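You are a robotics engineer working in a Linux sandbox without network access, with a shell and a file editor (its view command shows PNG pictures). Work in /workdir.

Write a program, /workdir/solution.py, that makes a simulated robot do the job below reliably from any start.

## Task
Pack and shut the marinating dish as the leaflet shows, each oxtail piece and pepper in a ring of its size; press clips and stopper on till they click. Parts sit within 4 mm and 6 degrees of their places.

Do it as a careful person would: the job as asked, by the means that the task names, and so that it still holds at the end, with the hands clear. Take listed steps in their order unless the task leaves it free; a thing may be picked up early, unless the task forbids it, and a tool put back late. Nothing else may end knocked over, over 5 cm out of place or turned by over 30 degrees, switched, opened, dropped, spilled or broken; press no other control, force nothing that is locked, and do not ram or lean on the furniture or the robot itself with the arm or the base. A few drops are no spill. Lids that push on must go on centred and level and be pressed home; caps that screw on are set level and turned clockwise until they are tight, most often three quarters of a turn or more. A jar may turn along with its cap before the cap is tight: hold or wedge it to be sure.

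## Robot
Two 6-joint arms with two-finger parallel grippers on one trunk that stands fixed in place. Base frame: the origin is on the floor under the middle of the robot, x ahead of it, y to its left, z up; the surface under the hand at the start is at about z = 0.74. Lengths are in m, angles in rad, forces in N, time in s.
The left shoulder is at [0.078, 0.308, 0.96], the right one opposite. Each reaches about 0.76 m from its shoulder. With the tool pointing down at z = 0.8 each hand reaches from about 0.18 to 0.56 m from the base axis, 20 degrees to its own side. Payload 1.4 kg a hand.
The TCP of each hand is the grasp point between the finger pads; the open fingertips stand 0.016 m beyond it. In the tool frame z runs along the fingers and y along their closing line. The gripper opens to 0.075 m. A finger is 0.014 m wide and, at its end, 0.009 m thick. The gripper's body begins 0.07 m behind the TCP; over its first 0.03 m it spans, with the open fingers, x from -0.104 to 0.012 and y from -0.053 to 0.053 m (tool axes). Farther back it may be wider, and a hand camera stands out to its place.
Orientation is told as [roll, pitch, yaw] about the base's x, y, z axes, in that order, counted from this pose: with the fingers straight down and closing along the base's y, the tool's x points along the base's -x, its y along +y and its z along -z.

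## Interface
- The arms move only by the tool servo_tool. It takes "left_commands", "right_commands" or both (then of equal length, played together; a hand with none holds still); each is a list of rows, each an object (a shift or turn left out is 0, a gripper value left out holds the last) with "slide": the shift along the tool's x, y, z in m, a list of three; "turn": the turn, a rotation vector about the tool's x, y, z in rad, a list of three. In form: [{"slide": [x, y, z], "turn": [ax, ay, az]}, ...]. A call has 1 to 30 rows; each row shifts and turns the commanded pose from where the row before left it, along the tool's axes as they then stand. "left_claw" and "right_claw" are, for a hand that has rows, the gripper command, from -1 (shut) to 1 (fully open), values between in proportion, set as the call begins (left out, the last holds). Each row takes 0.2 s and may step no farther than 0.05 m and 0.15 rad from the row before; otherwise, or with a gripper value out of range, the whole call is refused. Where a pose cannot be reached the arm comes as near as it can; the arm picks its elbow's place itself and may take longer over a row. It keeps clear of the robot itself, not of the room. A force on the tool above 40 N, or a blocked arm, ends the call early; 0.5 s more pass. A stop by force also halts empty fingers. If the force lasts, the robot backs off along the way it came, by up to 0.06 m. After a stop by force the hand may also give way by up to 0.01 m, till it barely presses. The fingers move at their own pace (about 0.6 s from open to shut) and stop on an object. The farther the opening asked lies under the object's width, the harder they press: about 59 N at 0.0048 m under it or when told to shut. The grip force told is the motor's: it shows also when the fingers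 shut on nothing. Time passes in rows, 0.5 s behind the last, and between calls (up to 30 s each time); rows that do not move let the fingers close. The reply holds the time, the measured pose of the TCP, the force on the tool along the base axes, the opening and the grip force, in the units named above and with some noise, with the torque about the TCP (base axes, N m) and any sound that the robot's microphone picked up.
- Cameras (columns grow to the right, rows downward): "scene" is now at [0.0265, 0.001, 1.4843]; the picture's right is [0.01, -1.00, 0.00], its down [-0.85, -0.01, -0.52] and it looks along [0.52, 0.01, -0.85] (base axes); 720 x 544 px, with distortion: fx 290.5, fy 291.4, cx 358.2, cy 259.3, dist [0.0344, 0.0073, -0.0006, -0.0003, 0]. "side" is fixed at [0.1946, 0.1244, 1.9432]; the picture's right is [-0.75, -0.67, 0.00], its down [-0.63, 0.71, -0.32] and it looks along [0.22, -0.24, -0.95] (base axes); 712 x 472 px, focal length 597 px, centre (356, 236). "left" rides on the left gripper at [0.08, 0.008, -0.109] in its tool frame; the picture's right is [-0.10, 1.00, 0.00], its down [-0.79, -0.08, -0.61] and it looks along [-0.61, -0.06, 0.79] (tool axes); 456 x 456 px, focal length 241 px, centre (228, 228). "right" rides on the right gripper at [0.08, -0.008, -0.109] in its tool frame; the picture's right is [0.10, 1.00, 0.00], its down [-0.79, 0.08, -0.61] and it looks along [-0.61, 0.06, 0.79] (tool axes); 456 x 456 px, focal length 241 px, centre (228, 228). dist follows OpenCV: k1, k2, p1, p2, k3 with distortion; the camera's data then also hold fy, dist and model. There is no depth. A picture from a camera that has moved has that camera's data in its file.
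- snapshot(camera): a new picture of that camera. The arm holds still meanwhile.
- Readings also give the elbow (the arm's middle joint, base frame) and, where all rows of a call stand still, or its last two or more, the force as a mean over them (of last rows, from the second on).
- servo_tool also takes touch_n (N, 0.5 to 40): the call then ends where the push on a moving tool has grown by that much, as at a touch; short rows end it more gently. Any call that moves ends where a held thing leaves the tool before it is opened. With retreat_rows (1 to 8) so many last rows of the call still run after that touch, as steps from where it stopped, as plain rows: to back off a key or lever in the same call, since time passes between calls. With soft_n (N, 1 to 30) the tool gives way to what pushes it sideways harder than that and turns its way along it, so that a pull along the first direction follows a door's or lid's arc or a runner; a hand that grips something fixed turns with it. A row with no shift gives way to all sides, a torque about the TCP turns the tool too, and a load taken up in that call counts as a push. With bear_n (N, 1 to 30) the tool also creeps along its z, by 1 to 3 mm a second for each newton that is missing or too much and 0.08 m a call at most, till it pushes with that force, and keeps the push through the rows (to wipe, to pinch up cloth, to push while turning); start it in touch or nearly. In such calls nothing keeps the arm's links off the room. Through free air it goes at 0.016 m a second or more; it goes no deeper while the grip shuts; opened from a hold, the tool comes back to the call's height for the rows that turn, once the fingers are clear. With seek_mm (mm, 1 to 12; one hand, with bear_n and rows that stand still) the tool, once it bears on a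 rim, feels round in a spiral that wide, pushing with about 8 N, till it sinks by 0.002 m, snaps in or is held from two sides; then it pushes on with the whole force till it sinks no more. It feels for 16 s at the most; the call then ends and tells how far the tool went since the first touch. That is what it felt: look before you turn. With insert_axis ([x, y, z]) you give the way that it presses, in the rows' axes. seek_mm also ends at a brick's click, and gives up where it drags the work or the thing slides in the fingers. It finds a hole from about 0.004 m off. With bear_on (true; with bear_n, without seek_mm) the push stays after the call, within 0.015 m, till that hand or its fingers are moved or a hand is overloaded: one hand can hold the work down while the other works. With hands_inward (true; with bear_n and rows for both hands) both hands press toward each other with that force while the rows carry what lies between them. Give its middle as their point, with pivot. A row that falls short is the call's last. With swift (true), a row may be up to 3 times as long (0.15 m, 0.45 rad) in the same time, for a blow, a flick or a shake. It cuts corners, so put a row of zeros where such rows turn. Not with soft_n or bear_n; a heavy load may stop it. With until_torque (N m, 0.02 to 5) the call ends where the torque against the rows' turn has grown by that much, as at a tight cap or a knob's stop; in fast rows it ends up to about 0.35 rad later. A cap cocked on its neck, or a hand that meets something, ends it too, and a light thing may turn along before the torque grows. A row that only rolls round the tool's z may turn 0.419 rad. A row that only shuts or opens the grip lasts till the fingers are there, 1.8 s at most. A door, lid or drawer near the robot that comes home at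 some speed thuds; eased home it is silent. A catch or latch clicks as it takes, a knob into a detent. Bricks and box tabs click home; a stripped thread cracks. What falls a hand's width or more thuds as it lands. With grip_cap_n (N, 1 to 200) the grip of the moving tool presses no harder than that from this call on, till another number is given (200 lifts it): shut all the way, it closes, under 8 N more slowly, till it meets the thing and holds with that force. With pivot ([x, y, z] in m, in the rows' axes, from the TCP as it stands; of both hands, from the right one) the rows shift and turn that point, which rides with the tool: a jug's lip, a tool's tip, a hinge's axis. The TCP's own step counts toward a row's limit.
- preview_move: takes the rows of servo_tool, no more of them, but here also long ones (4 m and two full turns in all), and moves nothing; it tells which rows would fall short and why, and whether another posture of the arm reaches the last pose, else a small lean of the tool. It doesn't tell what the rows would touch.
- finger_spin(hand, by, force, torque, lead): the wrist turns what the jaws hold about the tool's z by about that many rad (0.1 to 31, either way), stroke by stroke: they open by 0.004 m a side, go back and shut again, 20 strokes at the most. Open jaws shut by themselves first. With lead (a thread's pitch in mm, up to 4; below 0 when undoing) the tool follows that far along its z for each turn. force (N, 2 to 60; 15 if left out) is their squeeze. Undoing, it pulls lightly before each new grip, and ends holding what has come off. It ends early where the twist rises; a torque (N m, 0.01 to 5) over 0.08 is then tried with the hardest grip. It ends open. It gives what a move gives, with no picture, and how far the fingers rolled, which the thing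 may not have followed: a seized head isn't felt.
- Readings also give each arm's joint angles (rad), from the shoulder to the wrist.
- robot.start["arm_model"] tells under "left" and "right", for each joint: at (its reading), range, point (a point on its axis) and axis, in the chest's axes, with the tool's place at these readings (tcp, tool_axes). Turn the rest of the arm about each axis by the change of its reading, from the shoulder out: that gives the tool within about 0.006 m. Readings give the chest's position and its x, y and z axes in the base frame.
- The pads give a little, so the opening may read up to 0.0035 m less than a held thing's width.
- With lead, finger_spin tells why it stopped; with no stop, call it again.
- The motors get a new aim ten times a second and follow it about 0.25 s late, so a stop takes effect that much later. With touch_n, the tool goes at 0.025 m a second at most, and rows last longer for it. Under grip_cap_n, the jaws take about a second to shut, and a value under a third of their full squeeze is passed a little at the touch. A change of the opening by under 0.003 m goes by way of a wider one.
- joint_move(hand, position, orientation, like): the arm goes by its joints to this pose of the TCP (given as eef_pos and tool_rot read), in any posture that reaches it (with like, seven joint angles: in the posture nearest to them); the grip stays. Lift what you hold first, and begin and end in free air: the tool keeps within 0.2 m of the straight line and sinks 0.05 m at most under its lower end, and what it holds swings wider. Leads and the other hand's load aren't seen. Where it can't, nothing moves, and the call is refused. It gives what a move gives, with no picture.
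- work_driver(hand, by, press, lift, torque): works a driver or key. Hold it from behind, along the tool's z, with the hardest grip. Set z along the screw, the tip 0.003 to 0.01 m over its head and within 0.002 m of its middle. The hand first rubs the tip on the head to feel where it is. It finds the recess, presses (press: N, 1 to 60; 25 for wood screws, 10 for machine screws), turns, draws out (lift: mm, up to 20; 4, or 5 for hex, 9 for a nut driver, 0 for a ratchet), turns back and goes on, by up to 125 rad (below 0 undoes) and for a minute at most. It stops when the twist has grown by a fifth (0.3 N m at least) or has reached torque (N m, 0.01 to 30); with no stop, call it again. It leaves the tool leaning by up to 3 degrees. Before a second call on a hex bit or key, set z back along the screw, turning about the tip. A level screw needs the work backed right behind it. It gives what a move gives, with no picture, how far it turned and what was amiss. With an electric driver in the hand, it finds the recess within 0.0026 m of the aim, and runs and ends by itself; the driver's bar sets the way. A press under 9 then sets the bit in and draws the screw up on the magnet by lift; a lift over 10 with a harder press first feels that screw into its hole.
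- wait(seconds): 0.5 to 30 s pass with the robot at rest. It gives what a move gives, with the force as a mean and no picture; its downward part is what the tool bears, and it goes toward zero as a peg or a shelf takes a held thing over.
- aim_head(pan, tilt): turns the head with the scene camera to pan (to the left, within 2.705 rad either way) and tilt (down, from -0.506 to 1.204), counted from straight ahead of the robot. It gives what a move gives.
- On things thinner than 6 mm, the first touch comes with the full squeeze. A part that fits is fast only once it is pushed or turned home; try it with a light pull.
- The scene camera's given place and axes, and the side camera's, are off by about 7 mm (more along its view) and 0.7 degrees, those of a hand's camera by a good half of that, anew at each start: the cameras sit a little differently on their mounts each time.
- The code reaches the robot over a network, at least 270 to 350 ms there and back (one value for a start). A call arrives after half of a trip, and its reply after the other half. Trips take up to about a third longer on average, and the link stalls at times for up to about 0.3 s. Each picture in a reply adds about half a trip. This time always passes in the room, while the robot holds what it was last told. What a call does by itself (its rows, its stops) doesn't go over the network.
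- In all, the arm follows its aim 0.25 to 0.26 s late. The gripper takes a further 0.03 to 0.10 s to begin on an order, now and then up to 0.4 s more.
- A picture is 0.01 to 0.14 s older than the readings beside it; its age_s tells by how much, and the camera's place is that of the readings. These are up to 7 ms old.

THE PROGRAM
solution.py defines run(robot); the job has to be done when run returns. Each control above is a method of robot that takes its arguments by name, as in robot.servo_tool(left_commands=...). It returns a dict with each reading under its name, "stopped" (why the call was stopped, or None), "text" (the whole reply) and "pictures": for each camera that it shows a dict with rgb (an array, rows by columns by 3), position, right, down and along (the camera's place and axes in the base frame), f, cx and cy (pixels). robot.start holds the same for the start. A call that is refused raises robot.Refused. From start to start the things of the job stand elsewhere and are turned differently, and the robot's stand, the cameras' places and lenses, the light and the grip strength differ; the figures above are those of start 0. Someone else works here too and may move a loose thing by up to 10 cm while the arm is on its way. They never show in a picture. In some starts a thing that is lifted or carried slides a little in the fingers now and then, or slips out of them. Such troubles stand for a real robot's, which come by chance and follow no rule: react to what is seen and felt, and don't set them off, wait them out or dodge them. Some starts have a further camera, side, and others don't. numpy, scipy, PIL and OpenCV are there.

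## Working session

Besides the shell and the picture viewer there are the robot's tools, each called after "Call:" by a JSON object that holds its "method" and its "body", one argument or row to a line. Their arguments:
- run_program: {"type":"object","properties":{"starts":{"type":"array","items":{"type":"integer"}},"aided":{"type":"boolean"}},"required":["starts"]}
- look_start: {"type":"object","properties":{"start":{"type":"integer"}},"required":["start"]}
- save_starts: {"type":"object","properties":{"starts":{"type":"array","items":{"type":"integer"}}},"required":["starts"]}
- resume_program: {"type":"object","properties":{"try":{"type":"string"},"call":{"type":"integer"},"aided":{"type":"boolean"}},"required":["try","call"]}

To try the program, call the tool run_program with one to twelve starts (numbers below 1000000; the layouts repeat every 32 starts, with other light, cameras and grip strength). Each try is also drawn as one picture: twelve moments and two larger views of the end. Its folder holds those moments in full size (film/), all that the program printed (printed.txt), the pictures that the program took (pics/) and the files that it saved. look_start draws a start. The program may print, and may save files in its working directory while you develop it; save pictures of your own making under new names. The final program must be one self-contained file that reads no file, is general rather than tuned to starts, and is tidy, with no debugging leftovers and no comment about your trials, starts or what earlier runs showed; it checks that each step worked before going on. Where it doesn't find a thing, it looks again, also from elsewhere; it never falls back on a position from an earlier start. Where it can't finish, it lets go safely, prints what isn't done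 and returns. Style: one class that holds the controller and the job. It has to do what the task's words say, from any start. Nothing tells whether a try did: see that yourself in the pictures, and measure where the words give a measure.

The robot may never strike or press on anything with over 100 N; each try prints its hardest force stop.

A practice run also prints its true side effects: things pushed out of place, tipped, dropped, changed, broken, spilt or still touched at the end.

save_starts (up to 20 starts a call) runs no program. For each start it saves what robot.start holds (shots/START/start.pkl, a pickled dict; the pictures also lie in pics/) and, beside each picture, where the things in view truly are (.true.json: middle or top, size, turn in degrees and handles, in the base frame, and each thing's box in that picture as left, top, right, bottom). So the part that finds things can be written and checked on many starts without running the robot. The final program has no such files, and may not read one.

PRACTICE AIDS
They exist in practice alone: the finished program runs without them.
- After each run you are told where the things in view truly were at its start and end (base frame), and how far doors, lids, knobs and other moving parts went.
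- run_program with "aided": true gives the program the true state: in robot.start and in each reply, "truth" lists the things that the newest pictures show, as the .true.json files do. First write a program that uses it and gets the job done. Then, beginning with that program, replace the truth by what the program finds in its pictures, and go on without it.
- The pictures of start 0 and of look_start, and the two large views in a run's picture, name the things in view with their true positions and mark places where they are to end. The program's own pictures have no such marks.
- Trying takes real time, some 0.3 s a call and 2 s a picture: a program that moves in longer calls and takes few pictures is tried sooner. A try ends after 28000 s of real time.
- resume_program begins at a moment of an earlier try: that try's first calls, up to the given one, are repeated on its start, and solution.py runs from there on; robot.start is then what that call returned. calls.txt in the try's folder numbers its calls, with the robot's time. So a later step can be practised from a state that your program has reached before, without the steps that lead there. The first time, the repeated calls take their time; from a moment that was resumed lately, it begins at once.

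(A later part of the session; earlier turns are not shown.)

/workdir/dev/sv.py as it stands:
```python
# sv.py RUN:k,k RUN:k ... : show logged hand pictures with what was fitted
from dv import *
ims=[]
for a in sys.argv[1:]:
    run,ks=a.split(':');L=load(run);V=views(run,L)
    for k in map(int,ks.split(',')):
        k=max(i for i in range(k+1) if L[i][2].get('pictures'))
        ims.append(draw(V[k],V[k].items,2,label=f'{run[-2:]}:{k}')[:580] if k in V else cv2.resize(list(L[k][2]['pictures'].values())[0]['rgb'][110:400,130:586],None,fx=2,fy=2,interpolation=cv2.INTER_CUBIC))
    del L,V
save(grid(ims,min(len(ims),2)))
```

```bash
cd /workdir/runs; sed -n '/no hand can/,$p' 043_start108/notes.txt | grep -v survey | head -14 | cut -c1-220; grep calibrated 043_start108/notes.txt; grep -m1 survey 043_start108/notes.txt; grep -B12 -A3 "SETBACK" 043_start109/notes.txt | cut -c1-200 | grep -v survey; cd ../dev; PYTHONPATH=.:$PYTHONPATH python sv.py 043_start108:580
```

```text
549 1343s SETBACK no hand can bring the clip to its place
551 1343s PLAN clip [158.3 -161.3 740.0] right REST [260.0 -4.0 744.0] cost 12.1 w37 face 270 tilt 0 spin 75 skew 21 roll 0  cpu 3.4
552 1358s   !!   right hand out of reach, approached as far as the arm can: row 19 (row 19: the arm would meet the robot's body; short by 0.008 m and 0.035 rad)
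552 1358s SETBACK the right hand was stopped on its way
556 1365s PLAN clip [158.3 -161.3 740.0] left REST [260.0 -4.0 744.0] cost 12.6 w37 face 270 tilt -8 spin 120 skew 21 roll 0  cpu 2.9
558 1378s   !!   left hand out of reach, approached as far as the arm can: row 2 (row 2: the arm would meet the robot's body; short by 0.011 m and 0.017 rad)
558 1378s SETBACK the left hand was stopped on its way
562 1386s PLAN clip [158.3 -161.3 740.0] right REST [260.0 -4.0 744.0] cost 14.3 w37 face 270 tilt -8 spin 75 skew 21 roll 0  cpu 3.5
563 1396s   !!   right hand out of reach, approached as far as the arm can: row 19 (row 19: the arm would meet the robot's body; short by 0.009 m and 0.035 rad)
563 1396s SETBACK the right hand was stopped on its way
567 1403s PLAN clip [158.3 -161.3 740.0] left REST [260.0 -4.0 744.0] cost 15.1 w37 face 270 tilt -8 spin 120 skew 21 roll 0  cpu 4.2
569 1418s   !!   left hand out of reach, approached as far as the arm can: row 4 (row 4: the arm would meet the robot's body; short by 0.012 m and 0.017 rad)
569 1418s SETBACK the left hand was stopped on its way
574 1428s PLAN clip [158.3 -161.3 740.0] right REST [260.0 -4.0 744.0] cost 16.7 w37 face 270 tilt 0 spin 75 skew 21 roll 0  cpu 4.3
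19 54s calibrated left [0.6 0.3 0.5 2.9 2.7 -3.7] [4.6 -6.7 0.1 0.7 -0.5 0.0] [3.9 -3.0 -1.0 -0.3 0.4 0.1]
34 97s calibrated right [0.2 0.1 0.3 2.1 0.4 -1.6] [-0.2 -13.8 -0.9 -0.6 -0.3 0.0] [-3.8 -5.3 -0.4 0.2 0.1 0.0]
4 11s survey 16 rack[-10.2 -13.0 0.0 1.0] lid[-3.0 -5.0 -0.0 0.5] dish[-5.5 -7.8 -0.0 0.4] pepp[-7.4 -7.8 0.0 -2.2] pepp[-9.8 -9.9 0.0 67.2] larg[-6.5 -13.6 -0.0 -8.5] larg[-9.0 -14.4 -0.0 -4.7] larg[-10.0 -14.8 -0.0 173.0] larg[-10.6 -15.4 0.0 171.9] smal[-5.5 -11.5 -0.0 18.9] smal[-11.4 -17.9 0.0 -157.3] clip[-4.7 -6.5 0.0 0.5] clip[-7.0 -7.5 0.0 -3.9] clip[-3.1 -7.1 0.0 -4.7] stop[-7.5 -9.6 0.0 -32.3]
438 1095s   lower [-4.0] at [1.3 -0.2 -3.4] F[2.2 -1.0 -1.1] M[-1.1 1.0] lag[-3.0 4.9 6.9]
440 1101s   push (3, 2) at [1.6 -0.7 -4.2] [-0.2 -0.3 -0.2] F[0.7 -1.0 2.2] M[-0.2 1.7] lag[0.5 3.2 3.7]
441 1103s   lead [361.2 -225.0 822.6] F[2.6 0.5 10.1] M[-1.4 7.0] lag[-17.5 -6.2 -14.0]
442 1104s   push (12,) at [1.6 -1.0 -4.4] [-0.0 -0.4 -0.2] F[-0.1 0.3 2.4] M[-0.4 1.1] lag[0.3 2.1 2.4]
446 1111s    locate dish  sup 0.72 c0.79 seen 0.71 h0 moved [-3.2 -0.5 1.6 0.7 0.8 -0.3] err[6.1 -5.3 1.6 -0.7]
446 1111s    locate lid  sup 0.79 c0.78 seen 0.64 h0 moved [0.3 0.7 -2.1 -0.5 -0.7 0.3] err[7.1 -5.3 -1.5 -0.4]
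446 1111s   sits lid True [0.3 0.7 -2.1 -0.5 -0.7 0.3]
446 1111s  CONFIRM lid True TRUE[1.0 1.0 1.0 0.0] tilt 0 EST[0.3 0.7 0.0]
446 1111s PLAN clip [543.3 -395.1 740.0] right seat [325.9 -85.6 786.0] cost 2.3 w37 face 270 tilt 8 spin 0   cpu 2.0
448 1117s    locate clip  sup 0.88 c0.65 seen 0.99 h0 moved [-1.1 5.1 -0.1 -0.0 -0.0 1.7] err[9.5 -8.1 -0.1 -0.3]
449 1120s   lower [36.0] at [-3.5 -1.8 28.6] F[3.0 -1.1 0.4] M[-0.1 0.2] lag[2.4 0.9 8.3]
451 1124s   lower [13.0 0.0] at [0.2 -1.0 1.8] F[-1.2 -0.1 0.6] M[-0.2 0.0] lag[0.5 3.6 1.1]
452 1126s SETBACK the fingers have not got the clip
455 1133s PLAN clip [564.5 -447.8 740.0] right seat [325.9 -85.6 786.0] cost 2.9 w37 face 90 tilt 8 spin 180   cpu 1.5
457 1141s    locate clip  sup 0.91 c0.69 seen 0.99 h0 moved [1.6 -2.2 -0.1 0.0 0.0 2.3] err[10.8 -10.1 -0.1 -1.8]
--
490 1206s    hold sup 0.90 c0.73 seen 0.48 h0 gap 35.9 moved [0.3 0.0 0.1 0.0 -0.0 0.0] err[8.2 -5.3 0.2 -0.4]
490 1206s    locate lid  sup 0.60 c0.60 seen 0.55 h0 moved [-0.3 0.1 -1.6 -0.4 -0.5 0.0] err[8.1 -5.2 -2.6 -0.6]
490 1206s   aim: tool off [-0.5 -0.2 -8.4 -0.3 0.0 -0.2] world [0.2 0.5 8.4] TRUE[-1.6 -0.2 7.0 0.0] tilt 0 EST[-0.1 -0.5 8.2]
491 1208s   !! snap 
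491 1208s   lower [-3.0] at [-0.3 -0.1 0.6] F[-0.3 -0.4 1.5] M[1.0 1.1] lag[0.8 1.4 -3.3]
494 1213s  CONFIRM clip True TRUE[-1.6 -0.2 7.0 0.0] tilt 0 EST[-0.0 -0.0 0.0]
496 1221s PLAN clip [247.3 -126.8 740.0] right REST [308.0 -484.0 740.0] cost 9.0 w16 face 0 tilt 0 spin 0 skew 0 roll -12  cpu 3.9
498 1231s    locate clip  sup 0.86 c0.63 seen 0.93 h0 moved [0.7 2.5 0.1 0.0 0.0 0.4] err[8.1 -4.4 0.1 -0.5]
498 1231s    locate dish  sup 0.56 c0.58 seen 0.57 h0 moved [1.1 1.5 2.4 -0.7 -0.1 0.0] err[7.3 -4.4 2.4 -0.9]
499 1234s   lower [36.0] at [0.4 1.0 35.7] F[0.9 1.7 -0.1] M[-0.1 0.5] lag[1.0 1.0 3.0]
500 1236s   !!   right hand out of reach, approached as far as the arm can: row 5 (row 5: the arm would meet the robot's body; short by 0.003 m and 0.0 rad)
500 1236s SETBACK the right hand met something on its way down
504 1245s PLAN clip [245.1 -125.4 740.0] left REST [324.0 28.0 744.0] cost 8.4 w16 face 180 tilt 0 spin 45 skew 13 roll 0  cpu 3.2
```

View /workdir/runs/043_start108/film.png

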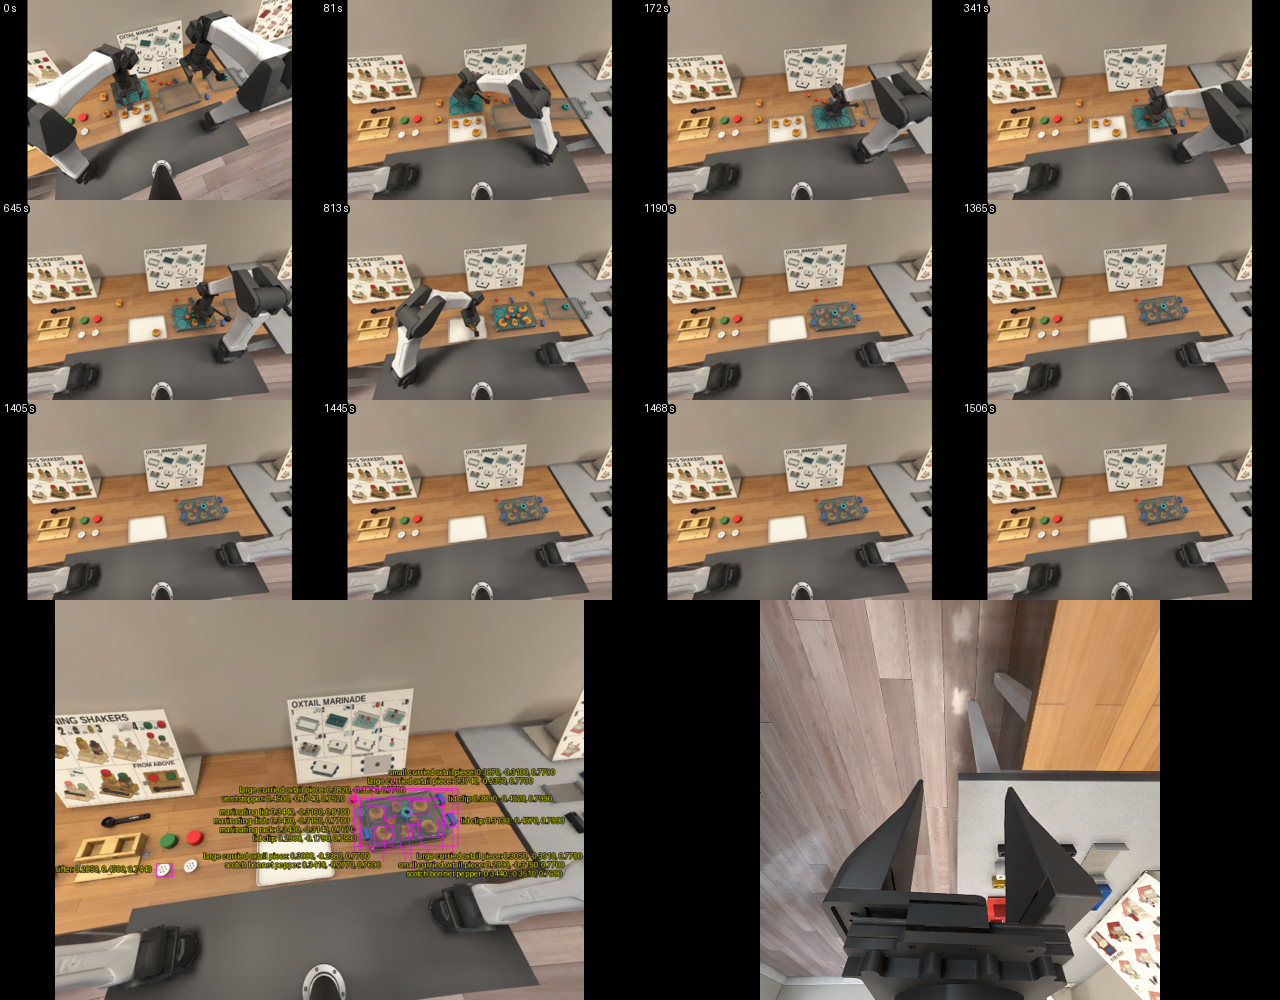

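```bash
cd /workdir; ls; ls dev; ls runs | tail -15; wc -l dev/src/*; cat dev/build.py
```

```text
dev
pics
runs
shots
solution.py
start0
__pycache__
b1.py
b2.py
b3.py
b4.py
b5.py
b6.py
b7.py
base.py
build.py
c1.py
c2.py
cal007.pkl
carve.py
d1.py
d2.py
dishobs.pkl
dv.py
e1.py
e2.py
e3.py
e4.py
e5.py
ed.py
f1.txt
f2.txt
f3.py
f4.py
f5.py
f6.py
f7.py
f_a.txt
f_b.txt
feas.py
feas2.py
feas3.py
foodobs.pkl
fr.py
g1.py
g2.py
g3.py
g4.py
g5.py
g6.py
geo.pkl
geo.py
geo2.pkl
geo2.py
h1.py
h2.py
img
k1.py
k2.py
k3.py
k4.py
kin0.py
lag.py
lagdata.pkl
meet.pkl
mont.py
nofood.py
ox1.py
ox2.py
ox3.py
ox4.py
ox_large.pkl
ox_small.pkl
oxfit.pkl
oxviews.pkl
p1.py
p10.py
p11.py
p12.py
p2.py
p20.py
p3.py
p4.py
p5.py
p6.py
p7.py
p8.py
p8.txt
p9.py
pat.py
pbase.py
pdev.py
r1.py
rackcams.pkl
replay.py
scenes.pkl
show.py
sights.pkl
sm.sh
sol.py
src
src_v1
src_v10
src_v11
src_v2
src_v3
src_v4
src_v5
src_v6
src_v7
src_v8
src_v9
sv.py
t1.py
t10.py
t11.py
t12.py
t13.py
t14.py
t15.py
t16.py
t17.py
t18.py
t19.py
t2.py
t20.py
t21.py
t22.py
t23.py
t24.py
t25.py
t26.py
t27.py
t28.py
t29.py
t3.py
t30.py
t4.py
t5.py
t6.py
t7.py
t8.py
t9.py
tab.py
top.py
tr.py
vis.py
wrap.py
x1.py
041_start103
041_start105
041_start113
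041_start131
041_start140
041_start150
042_start140
043_start100
043_start104
043_start106
043_start107
043_start108
043_start109
043_start97
043_start98
   172 dev/src/a_geom.py
   445 dev/src/b_vision.py
   495 dev/src/c_robot.py
   260 dev/src/d_survey.py
   760 dev/src/e_job.py
    72 dev/src/feas0.py
  2204 total
# build.py [final | extra.py ...] [RUN:call]
import glob,sys,base64,pickle
src=''.join(open(f).read() for f in sorted(glob.glob('/workdir/dev/src/[a-e]_*.py')))
open('/workdir/dev/sol.py','w').write(src)
A=sys.argv[1:]
if A==['final']: open('/workdir/solution.py','w').write(src)
elif A:
    out=src+'\n\n'+open('/workdir/dev/wrap.py').read()+open('/workdir/dev/pdev.py').read()
    for a in A:
        if ':' in a:
            run,k=a.split(':');d=glob.glob('/workdir/runs/'+run+'*')[0];L=pickle.load(open(d+'/log.pkl','rb'))
            st={}
            for x in L[:int(k)+1]: st.update({n:v for n,v in x[2].items() if n.startswith(('left_','right_','time_s'))})
            out+=f"\nRESUME=({k},{base64.b64encode(open(f'{d}/states/{k}.pkl','rb').read())!r},{st!r})\n"
        elif a not in('pdev.py','dev'): out+='\n'+open('/workdir/dev/'+a).read()
    open('/workdir/solution.py','w').write(out)
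```

```bash
cd /workdir/dev; cat src/e_job.py | head -420
```

```text
    # ------------------------------------------------------------ planning a carry

    def rise(self, pose):
        """How far a thing must be lifted from this pose before it can be moved sideways."""
        return max(HOVER, TABLE + RIM * MM + 0.02 - pose[2, 3]) if self.in_dish(pose) else HOVER

    def options(self, thing, pose, makeshifts=False):
        """For each hand and grip, the cost of each turn (rows) and tilt (columns) of the hand at that pose."""
        tables = {}
        for hand in SIDE:
            for grip in (grip for grip in thing.kind.grips if makeshifts or not grip.plain):
                poses = pose @ grip.tool(YAWS[:, None], TILTS[None])
                cost = self.strain(hand, poses) + self.strain(hand, shift(z=self.rise(pose)) @ poses, 0.6)
                cost = (cost + grip.cost) / 2 + (TILTS / (25 * DEG)) ** 2
                cost += 2.5 * self.shunning(hand, poses) + 6 * self.blindness(hand, poses)
                cost += 2 * self.screened(shift(z=HOVER) @ poses @ MOUNT[hand], pose[:3, 3] + (0, 0, 0.015))
                cost[~np.isin(ANY, grip.turns if grip.plain else ANY)] = np.inf
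                reached = np.isfinite(cost)
                if reached.any():
                    room = self.room(hand, poses[reached], (grip.width + grip.spare) * MM, [thing], enough=0.02) - MM
                    cost[reached] += np.where(room < 0, np.inf, 4 * np.exp(-np.abs(room) / 0.004))
                    tables[hand, grip] = cost
        return tables

    def seatings(self, thing, seat):
        """The options at a seat: the flatter the camera looks past a small thing, the less it sees of the seat."""
        slant = 0 if thing.kind in FLAT else 2 * (np.maximum(34 * DEG + TILTS, 0) / (52 * DEG)) ** 6
        slant = (TILTS / (25 * DEG)) ** 2 if thing.kind is RACK else slant
        return {key: cost + slant for key, cost in self.options(thing, seat.pose()).items()}

    def carries(self, thing, site, taking, leaving, turns=(0,)):
        """The cheapest carry for each turn of the thing at its source (rows) and on the site (columns)."""
        best = np.full((len(turns), 24), Carry(np.inf))
        for hand, grip in (key for key in taking if (key[0], key[1].plain or key[1]) in leaving):
            facing = np.array(grip.turns)
            source = taking[hand, grip][(facing + np.array(turns)[:, None]) % 24]
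            goal = leaving[hand, grip.plain or grip][(facing + np.arange(24)[:, None]) % 24]
            cost = (source[:, None] + goal[None]).reshape(len(turns), 24, -1)
            for row, col in np.argwhere(np.isfinite(cost.min(-1))):
                least, (i, j) = cost[row, col].min(), divmod(cost[row, col].argmin(), len(TILTS))
                if least < best[row, col].cost:
                    best[row, col] = Carry(least, thing, site, hand, grip, YAWS[facing[i]], TILTS[j], YAWS[col])
        return best

    def direct(self, thing, seat, taking):
        """The cheapest single carry to this seat; a thing that is nearly on it keeps its heading."""
        turns = list(thing.kind.turns)
        if self.nearly_on(thing, seat):
            turns = [min(turns, key=lambda k: abs(wrap(heading(seat.pose()) + YAWS[k] - heading(thing.pose))))]
        carries = self.carries(thing, seat, taking, self.seatings(thing, seat))
        return min(carries[0, turns], key=lambda carry: carry.cost)

    @staticmethod
    def nearly_on(thing, seat):
        return seat.final and apart(thing.pose, seat.pose()) < 0.015

    def resting_places(self, view, thing, takers, leavers):
        """Free places between the hands, each with the turns in which the thing fits there."""
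        rim = thing.hull() * (1, 1, 0)
        rim = rim * (1 + 0.012 / np.linalg.norm(rim, axis=1, keepdims=True))
        cells = np.rint((rim @ SPINS[:, :3, :3].transpose(0, 2, 1))[..., 1::-1] / CELL).astype(int)
        places = []
        for colour, height in (("wood", TABLE), ("white", TABLE + 0.004)):
            free = view.chart(colour, height)
            if colour == "wood":
                own = view.on_level(view.pixels(apply(thing.pose, thing.hull() * 1.1)), height)[:, :2] - CHART[0, 0, :2]
                cv2.fillConvexPoly(free, cv2.convexHull(np.rint(own / CELL).astype(np.int32)), 1)
                free &= CHART[..., 0] > table_edge(view, self.one(DISH).pose) + 0.008
            else:
                floors = [Block(tray.pose, np.array([0.108, 0.065, 1])) for tray in self.all(TRAY)]
                free &= np.any([floor.distance(CHART) < 0 for floor in floors], 0)
            room = cv2.distanceTransform(cv2.medianBlur(free, 3), cv2.DIST_L2, 3) * CELL
            for row, col in np.argwhere(room[::8, ::8] > np.abs(rim[:, 1]).max() * 0.9) * 8:
                covered = np.clip(cells + (row, col), 0, np.array(room.shape) - 1)
                fits = (room[covered[..., 0], covered[..., 1]] > 0).all(1)
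                if fits.any():
                    site = Site(None, shift(*CHART[row, col, :2], height))
                    places.append((site, fits, 2 * math.exp(-room[row, col] / 0.03)))
        if thing.kind is RACK:
            crosswise = np.abs(np.sin(YAWS)) > 0.85
            places += [(Site(self.one(DISH), shift(x, 0, RIM * MM)), crosswise, 0.5) for x in (-0.03, 0.0, 0.03)]

        def effort(place):
            reach = {hand: np.linalg.norm(place[0].pose()[:2, 3] - SHOULDER[hand][:2]) for hand in SIDE}
            return place[2] + sum(min(cost + ((reach[hand] - 0.36) / 0.17) ** 2 for hand, cost in hands)
                                  for hands in (takers, leavers))

        chosen = []
        for place in sorted(places, key=effort):
            if len(chosen) < 12 and all(place[0].host or apart(place[0].pose(), c[0].pose()) > 0.03 for c in chosen):
                chosen.append(place)
        return chosen

    def relay(self, view, thing, seat):
        """The first of two carries that bring the thing to its seat, with the cost of both."""
        taking, leaving = self.options(thing, thing.pose, True), self.seatings(thing, seat)
        takers, leavers = ([(hand, cost.min()) for (hand, _), cost in tables.items() if np.isfinite(cost).any()]
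                           for tables in (taking, leaving))
        best = Carry(np.inf)
        for site, fits, _ in self.resting_places(view, thing, takers, leavers) if takers and leavers else []:
            there = self.options(thing, site.pose())
            second = self.carries(thing, seat, there, leaving, ANY)
            for k, first in enumerate(self.carries(thing, site, taking, there)[0]):
                cost = first.cost + min(carry.cost for carry in second[k, list(thing.kind.turns)])
                if fits[k] and cost < best.cost:
                    best = replace(first, cost=cost)
        return best

    def dragging(self, handle, end):
        """The carry that slides the dish to this pose by the rack's tab or the lid's knob."""
        dish, taking = self.one(DISH), self.options(handle, handle.pose)
        start, spin = dish.pose, math.pi * round(wrap(heading(handle.pose) - heading(dish.pose)) / math.pi)
        self.update(dish, end)
        leaving = self.options(handle, handle.pose)
        self.update(dish, start)
        return replace(self.carries(handle, handle.seat, taking, leaving)[0, 0], spin=spin, slide=end)

    def slide_for(self, thing, seats):
        """The slide of the dish that best frees a thing which is caught beside it."""
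        def least(tables, default):
            return min([default] + [cost.min() for cost in tables.values()])

        dish, best = self.one(DISH), Carry(np.inf)
        handle = next((top for top in self.all(LID) + self.all(RACK) if top.seat), None)
        if handle is None or self.in_dish(thing.pose) or dish.distance(thing.pose) > 0.12:
            return best
        rim = np.vstack([np.linspace(box(*bulk[:6]), np.roll(box(*bulk[:6]), 2, 0), 12) for bulk in DISH.bulk])
        rim = rim.reshape(-1, 3) * (1, 1, 0) + (0, 0, 0.012)
        loose = [other for other in self.things if not other.seat and other is not dish]
        start, obstacles = dish.pose, self.leaflets + [block for other in loose for block in other.blocks()]
        for x, y, yaw in SLIDES:
            end = start @ np.linalg.inv(self.slid) @ upright(x, y, 0, yaw)
            way = np.array([start @ step(between(start, end) * share) for share in np.linspace(0, 1, 5)])
            room = clearance(spread_over(way, rim), obstacles, 0.012)
            if room[1:].min() < min(0.008, room[0]) or end[0, 3] < start[0, 3] - 0.005 or apart(start, end) < 0.012:
                continue
            self.update(dish, end)
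            cost = least(self.options(thing, thing.pose, True), np.inf)
            cost += abs(yaw) / (8 * DEG) + apart(start, end) / 0.025
            if cost < best.cost:
                cost += np.mean([least(self.options(thing, seat.pose()), 40.0) for seat in seats]) / 2
            self.update(dish, start)
            if cost < best.cost and cost + (drag := self.dragging(handle, end)).cost / 2 < best.cost:
                best = replace(drag, cost=cost + drag.cost / 2)
        return best

    def plan(self, things, seats):
        """The next carry: of a fair match of things to seats the hardest first, by a resting place if need be."""
        direct = np.empty((len(things), len(seats)), object)
        for i, thing in enumerate(things):
            taking = self.options(thing, thing.pose)
            for j, seat in enumerate(seats):
                direct[i, j] = self.direct(thing, seat, taking)
                if self.nearly_on(thing, seat) and np.isfinite(direct[i, j].cost):
                    return direct[i, j]
        costs = np.array([[min(carry.cost, 30.0) for carry in row] for row in direct])
        pairs = sorted(zip(*linear_sum_assignment(costs)), key=lambda pair: (costs[pair] > EASY, -costs[pair]))
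        view = self.survey() if costs[pairs[0]] > EASY else None
        for i, j in pairs:
            best = direct[i, j]
            if best.cost > EASY:
                relay = self.relay(view, things[i], seats[j])
                best = relay if relay.cost + 0.5 < best.cost else best
            if np.isfinite(best.cost):
                return best
        best = min((self.slide_for(thing, seats) for thing in things), key=lambda carry: carry.cost)
        if not np.isfinite(best.cost):
            self.daring = min(self.daring + 0.002, 0.006)
            raise Setback("no hand can bring the " + things[0].kind.name + " to its place")
        return best

    # ------------------------------------------------------------ taking and putting

    def above(self, hand, pose, gap, least, without=()):
        """The lowest pose straight over this one that is in reach and well clear of everything."""
        poses = np.array([shift(z=least + extra) @ pose for extra in (0, 0.012, 0.024, 0.036)])
        poses = poses[:max(1, np.isfinite(self.strain(hand, poses, 0.5)).sum())]
        return poses[np.minimum(self.room(hand, poses, gap, without), 0.018).argmax()]

    def opening(self, carry, goal):
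        """The opening that leaves most room on both sides of the fingers, and the room outside them."""
        width = carry.grip.width + carry.grip.spare
        gaps = np.minimum((width + np.array([8, 4, 0])) * MM, WIDEST)
        room = np.array([self.room(carry.hand, goal[None], gap, [carry.thing])[0] for gap in gaps])
        best = np.minimum(room, (gaps - (width - 8) * MM) / 2).argmax()
        return gaps[best], room[best]

    def grasp(self, carry):
        """Close the fingers on the thing; False if a close look shows it so changed that a new plan is needed."""
        hand, thing = carry.hand, carry.thing
        planned, on_rim = thing.pose, self.on_rim(thing)
        if thing.kind in FLAT and carry.site.host and (on_rim or not self.in_dish(planned)):
            placing = carry.site.pose() @ turn(2, carry.spin) @ carry.grasp()
            view, _ = self.host_in_view(hand, carry.site.host, near=placing)
            if on_rim and self.look_closely(view, thing, 0.036) is None:
                raise Setback("the rack is not where it was seen", thing)
        kind, before = thing.kind, thing.pose
        gap, _ = self.opening(carry, before @ carry.grasp())
        hover = self.above(hand, before @ carry.grasp(), gap, self.rise(before), [thing])
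        self.travel(hand, hover, gap)
        pose = self.look_closely(view := self.look(hand), thing)
        if pose is None:
            self.call("wait", seconds=1.5)
            pose = self.look_closely(view := self.look(hand), thing, 0.036)
        if pose is None:
            pose = self.look_closely(view := self.go_and_look(hand, apply(before, thing.hull())), thing, 0.036)
            if pose is None:
                self.ghosts.append(thing)
                raise Setback("the " + kind.name + " is not where it was seen", thing)
            self.travel(hand, hover, gap)
        if kind is RACK and self.in_dish(before) and not thing.seat:
            self.update(self.one(DISH), thing.pose @ np.linalg.solve(before, self.one(DISH).pose))
        for other in self.things:
            if other is not thing and not other.seat and not thing.seat and not self.in_dish(pose):
                if other.distance(pose) < 0.07:
                    self.look_closely(view, other, 0.018)
        turned = wrap(heading(pose) - heading(planned))
        if kind is SMALL or kind is LARGE and (carry.grip.turns == ANY or abs(wrap(turned, math.pi)) < 15 * DEG):
            carry.facing, carry.spin, turned = carry.facing - turned, carry.spin + turned, 0.0
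        goal = shift(z=pose[2, 3] - thing.pose[2, 3]) @ thing.pose @ carry.grasp()
        gap, room = self.opening(carry, goal)
        if (thing.kind is not kind or apart(pose, before) > 0.014 or abs(turned) > 12 * DEG
                or not np.isfinite(self.strain(hand, goal, 0.4)) or room < 0):
            return False
        self.close_on(carry, goal, gap, np.linalg.inv(carry.grasp(shut=True)))
        if kind in OXTAIL:
            self.check_hold(hand, self.look(hand), resting=True)
        return True

    def sidestep(self, hand, goal, without):
        """The goal, shifted a little to the side on which the hand has most room."""
        poses = np.array([shift(math.cos(yaw) * 0.0018, math.sin(yaw) * 0.0018) @ goal for yaw in YAWS])
        return poses[self.room(hand, poses, self.gap(hand), without).argmax()]

    def close_on(self, carry, goal, gap, in_hand):
        """Sink to the goal, where the thing has the given pose in the tool's frame, and shut the fingers."""
        hand, thing, arm = carry.hand, carry.thing, self.arms[carry.hand]
        self.lower(hand, goal, (0.036,), gap=gap)
        aim, free, height = goal, self.lag(hand), self.lower(hand, goal, (0.013, 0))
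        for _ in range(3):
            if height > 0.003 and (arm.aim - self.reading(hand))[2, 3] > -0.006:        # held up by friction alone
                height = self.lower(hand, aim, (0,))
            elif height > 0.005:
                self.lower(hand, aim, (height + 0.009,), end_lag=free)
                aim = self.sidestep(hand, aim, [thing])
                height = self.lower(hand, aim, (height + 0.004, 0))
        if height > 0.006:
            raise Setback("the hand does not get down to the " + thing.kind.name)
        self.drive(hand, [], 3, gap=0, grip_cap_n=18 if thing.kind is CLIP and carry.grip.plain else thing.kind.force)
        if not 0.6 * carry.grip.width < self.gap(hand) / MM < carry.grip.width + carry.grip.spare - 2:
            raise Setback("the fingers have not got the " + thing.kind.name, thing)
        arm.holds, arm.held_gap, arm.askew = thing, self.gap(hand), abs(carry.grip.skew)
        x, _, z = between(self.tool(hand), goal)[:3]
        arm.in_hand = arm.as_taken = shift(x, 0, z) @ in_hand

    def held(self, hand):
        return self.tool(hand) @ self.arms[hand].in_hand

    def slipped(self, hand):
        return self.gap(hand) < self.arms[hand].held_gap - 0.0075

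    def pinching(self, hand):
        return self.gap(hand) > 0.003 and self.state[hand + "_finger_force"] > 5

    def risen(self, hand, tool, height):
        """The tool's pose that much higher, leaning back a little if the arm would else be stretched out."""
        leans, pivot = np.arange(4) * 2 * DEG, upright(*tool[:3, 3], self.arms[hand].swing)
        poses = shift(z=height) @ pivot @ turn(1, -leans) @ np.linalg.inv(pivot) @ tool
        return poses[(self.strain(hand, poses, 0.0) + leans / DEG).argmin()]

    def lift(self, hand, height):
        if not self.straight(hand, self.risen(hand, self.tool(hand), height)):
            raise Setback("the " + hand + " hand does not come up")

    def check_hold(self, hand, view, resting=False):
        """See how the held thing lies in the fingers now; False if the picture does not tell."""
        arm = self.arms[hand]
        thing, kind = arm.holds, arm.holds.kind
        if self.slipped(hand):
            raise Setback("the " + kind.name + " has slipped")
        guess = view.tool @ arm.in_hand
        along = np.kron(np.eye(2), guess[:3, :3].T @ view.tool[:3, :3])
        tips = 0.05 if kind in FLAT else 0.005
        across, twist = (0.0025, 0.15) if kind in OXTAIL else (0.0012, 0.025 if kind in FLAT else 0.006)
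        twist = max(twist, arm.askew / 2)
        spread = along @ np.diag([0.004, across, 0.002, tips / 3, tips, 0])
        spread = spread @ spread.T + np.diag([0, 0, 0, 1e-8, 1e-8, twist ** 2])
        looks, view = self.guise(thing), self.unobstructed(view, thing)
        start = search(looks, view, guess, 0.008, np.linspace(-2, 2, 21 if arm.askew else 5) * twist, 0.002)
        sight = fit(looks, view, guess, spread, (6, 5, 3, 2, 2), start)
        if sight.support < 0.4:
            return False
        if kind not in FLAT:        # the picture tells the bearing; the distance follows from how the thing was taken
            top = 0, 0, kind.patch[1] * MM
            middle, expected = apply(sight.pose, top), apply(view.tool @ arm.as_taken, top)
            ray = (middle - view.camera[:3, 3]) / np.linalg.norm(middle - view.camera[:3, 3])
            slide = np.linalg.norm(np.cross(ray, expected - middle))
            weight = ray / np.square((0.0025, 0.0025, 0.0012) if resting else (0.0012, 0.0012, 0.001 + slide))
            sight.pose = shift(*ray * (weight @ (expected - middle)) / (weight @ ray)) @ sight.pose
        arm.in_hand = np.linalg.solve(view.tool, sight.pose)
        arm.as_taken = arm.in_hand if resting else arm.as_taken
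        return True

    def take_aim(self, carry, span=0.024, floor=None):
        """The tool's pose that has the held thing on its site, by sight; at the z of floor it was felt to rest."""
        hand, host, arm = carry.hand, carry.site.host, self.arms[carry.hand]
        view = self.look(hand)
        seen, site = self.check_hold(hand, view), carry.site.pose()
        if host and carry.thing.kind is not RACK:       # the rack hides the dish, which was looked at before
            pose = self.locate(view, host, span)
            if pose is not None and apart(pose @ carry.site.offset, site) < span + 0.002:
                self.update(host, pose)
                site = shift(*(pose @ carry.site.offset - carry.site.pose())[:3, 3]) @ carry.site.pose()
            elif span > 0.01:           # from close by, a poor picture only leaves the last estimate as it is
                raise Setback("the " + host.kind.name + " is not where it was seen")
        if floor is not None and seen and carry.thing.kind in FOOD:
            held = view.tool @ arm.in_hand
            ray = apply(held, (0, 0, carry.thing.kind.patch[1] * MM)) - view.camera[:3, 3]
            sunk = (site - held + view.tool)[2, 3] - floor
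            arm.in_hand = arm.as_taken = np.linalg.solve(view.tool, shift(*ray * sunk / ray[2]) @ held)
        return self.placing(carry, site, view.tool)

    def placing(self, carry, site, tool):
        """The tool's pose that has the held thing on the site; if any heading will do, it is that of the given one."""
        arm, kind = self.arms[carry.hand], carry.thing.kind
        goal = site @ turn(2, carry.spin) @ np.linalg.inv(arm.in_hand)
        if kind.turns == ANY or arm.askew and (kind is CLIP or not np.isfinite(self.strain(carry.hand, goal, 0.6))):
            return shift(*(site - tool @ arm.in_hand)[:3, 3]) @ tool
        return goal

    def release(self, hand):
        """Open the fingers and rise; return the pose in which the tool let go."""
        arm, tool = self.arms[hand], self.tool(hand)
        arm.holds = None
        self.drive(hand, [], 3, gap=arm.held_gap + RELEASE)
        self.straight(hand, self.risen(hand, tool, self.rise(tool @ arm.in_hand)), end_lag=0)
        return tool

    def bring(self, carry):
        """Lift the thing and carry it to over its site; return the tool's pose that has it on the site."""
        hand, site, grip = carry.hand, carry.site.pose(), carry.grip.plain or carry.grip
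        self.lift(hand, self.rise(carry.thing.pose) + 0.005)
        if carry.grip.skew and carry.thing.kind is RACK:
            self.check_hold(hand, self.look(hand))
        goal = self.placing(carry, site, site @ turn(2, carry.spin) @ grip.tool(carry.facing, carry.tilt))
        self.travel(hand, shift(z=self.rise(site) + 0.004) @ goal)
        return self.take_aim(carry)

    def drag(self, carry):
        """Slide the dish by the held thing, with no more force than it takes, then ease off."""
        hand, dish = carry.hand, self.one(DISH)
        start, lag, force = self.tool(hand), self.lag(hand), 5
        goal = carry.slide @ np.linalg.inv(dish.pose) @ start
        while apart(before := self.tool(hand), goal) > 0.005 and force < 28:
            way = (goal - before)[:3, 3] * (1, 1, 0)
            q = self.joints(hand, shift(*-way) @ goal)
            aim = q + lag + give(hand, q) @ way * force / np.linalg.norm(way)
            self.lead(hand, [aim])
            force += 2 if apart(self.tool(hand), goal) > apart(before, goal) - 0.002 else 0
        self.glide(hand, [self.tool(hand)], end_lag=lag)
        moved = self.tool(hand) @ np.linalg.inv(start) @ dish.pose
        self.slid = self.slid @ np.linalg.solve(dish.pose, upright(*moved[:2, 3], dish.pose[2, 3], heading(moved)))
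        self.update(dish, moved)
        if not any(clip.seat for clip in self.all(CLIP)):
            carry.thing.seat = None

    def settle(self, carry):
        """Set a thing down in the middle of its seat; only while it rests does a picture tell how far off it is."""
        hand, thing = carry.hand, carry.thing
        goal, start, caught = self.take_aim(carry, 0.006), 0.011, 0
        while (height := self.touch_down(hand, goal, start)) > 0.0055:      # caught on the ring's wall or on the rim
            if (caught := caught + 1) > 3:
                raise Setback("the " + thing.kind.name + " does not go down")
            on_wall = height < (0.013 if self.room(hand, goal[None], self.gap(hand), [thing])[0] > 0.004 else 0.0095)
            goal = self.take_aim(carry, 0.004, goal[2, 3] + height - WALL if on_wall else None)
            start = self.height(hand, goal) + 0.001
            for _ in range(0 if on_wall else min(caught, 2)):
                goal = self.sidestep(hand, goal, [thing])
        floor = goal[2, 3] + height
        for leeway in (0.0013, 0.0017, 0.0022):     # an early stop may be friction, so it counts by half
            miss = (self.take_aim(carry, 0.004, floor - max(height, 0) / 2) - self.tool(hand))[:2, 3]
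            if np.linalg.norm(miss) < leeway + 0.0007 * caught:
                return
            miss *= min(1, 0.004 / np.linalg.norm(miss))
            goal = shift(*miss, floor - self.tool(hand)[2, 3]) @ self.tool(hand)
            if height > 0.0025:     # it may rest on the ring's wall, and would drag the rack along
                sunk = self.touch_down(hand, goal, 0.005)
                floor, height = floor + sunk, height + sunk
            else:
                self.home_in(hand, shift(z=CLEAR) @ goal, self.lag(hand))

    def insert(self, carry, goal):
        """Lead the rack or the lid past the dish's rim; where it catches, the torque tells on which side."""
        hand, depth, lid = carry.hand, carry.site.depth, carry.thing.kind is LID
        through = -0.004 if lid else depth - 0.016
        way, hint, untried = None, np.zeros(3), [carry.site.pose()[:3, :2] @ way for way in AROUND]
        for sway in (0, 0, 3, 3, 5, 5):
            self.lower(hand, goal, (depth + 0.024,))
            if way is not None:
                goal = shift(*way * (0.0015 if lid else 0.003)) @ self.take_aim(carry, 0.006)
            self.lower(hand, goal, (depth + 0.012,))
            lag, free = self.lag(hand), self.state[hand + "_torque"]
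            self.touch_down(hand, shift(z=through + 0.012) @ goal, depth - through - 0.008)
            height = self.lower(hand, goal, (through,))
            x, y, _ = np.subtract(self.state[hand + "_torque"], free)
            if height > through + 0.008 and sway:
                self.push(hand, goal, lag, 3, sway)
                height = self.lower(hand, goal, (through,))
            if height < through + 0.008:
                break
            hint += np.array([y, -x, 0]) / (math.hypot(x, y) + 0.05)
            way = untried.pop(np.argmax(untried @ hint / np.linalg.norm(untried, axis=1)))
        if lid:
            self.push(hand, goal, lag, 3, 2)
            self.push(hand, goal, lag, 12)
        elif (height > through + 0.008 or self.lower(hand, goal, (0.026, 0.021)) > 0.033
              or all(self.touch_down(hand, goal) > 0.013 for _ in range(2))):
            raise Setback("the rack does not go in")

    def clicked(self):
```

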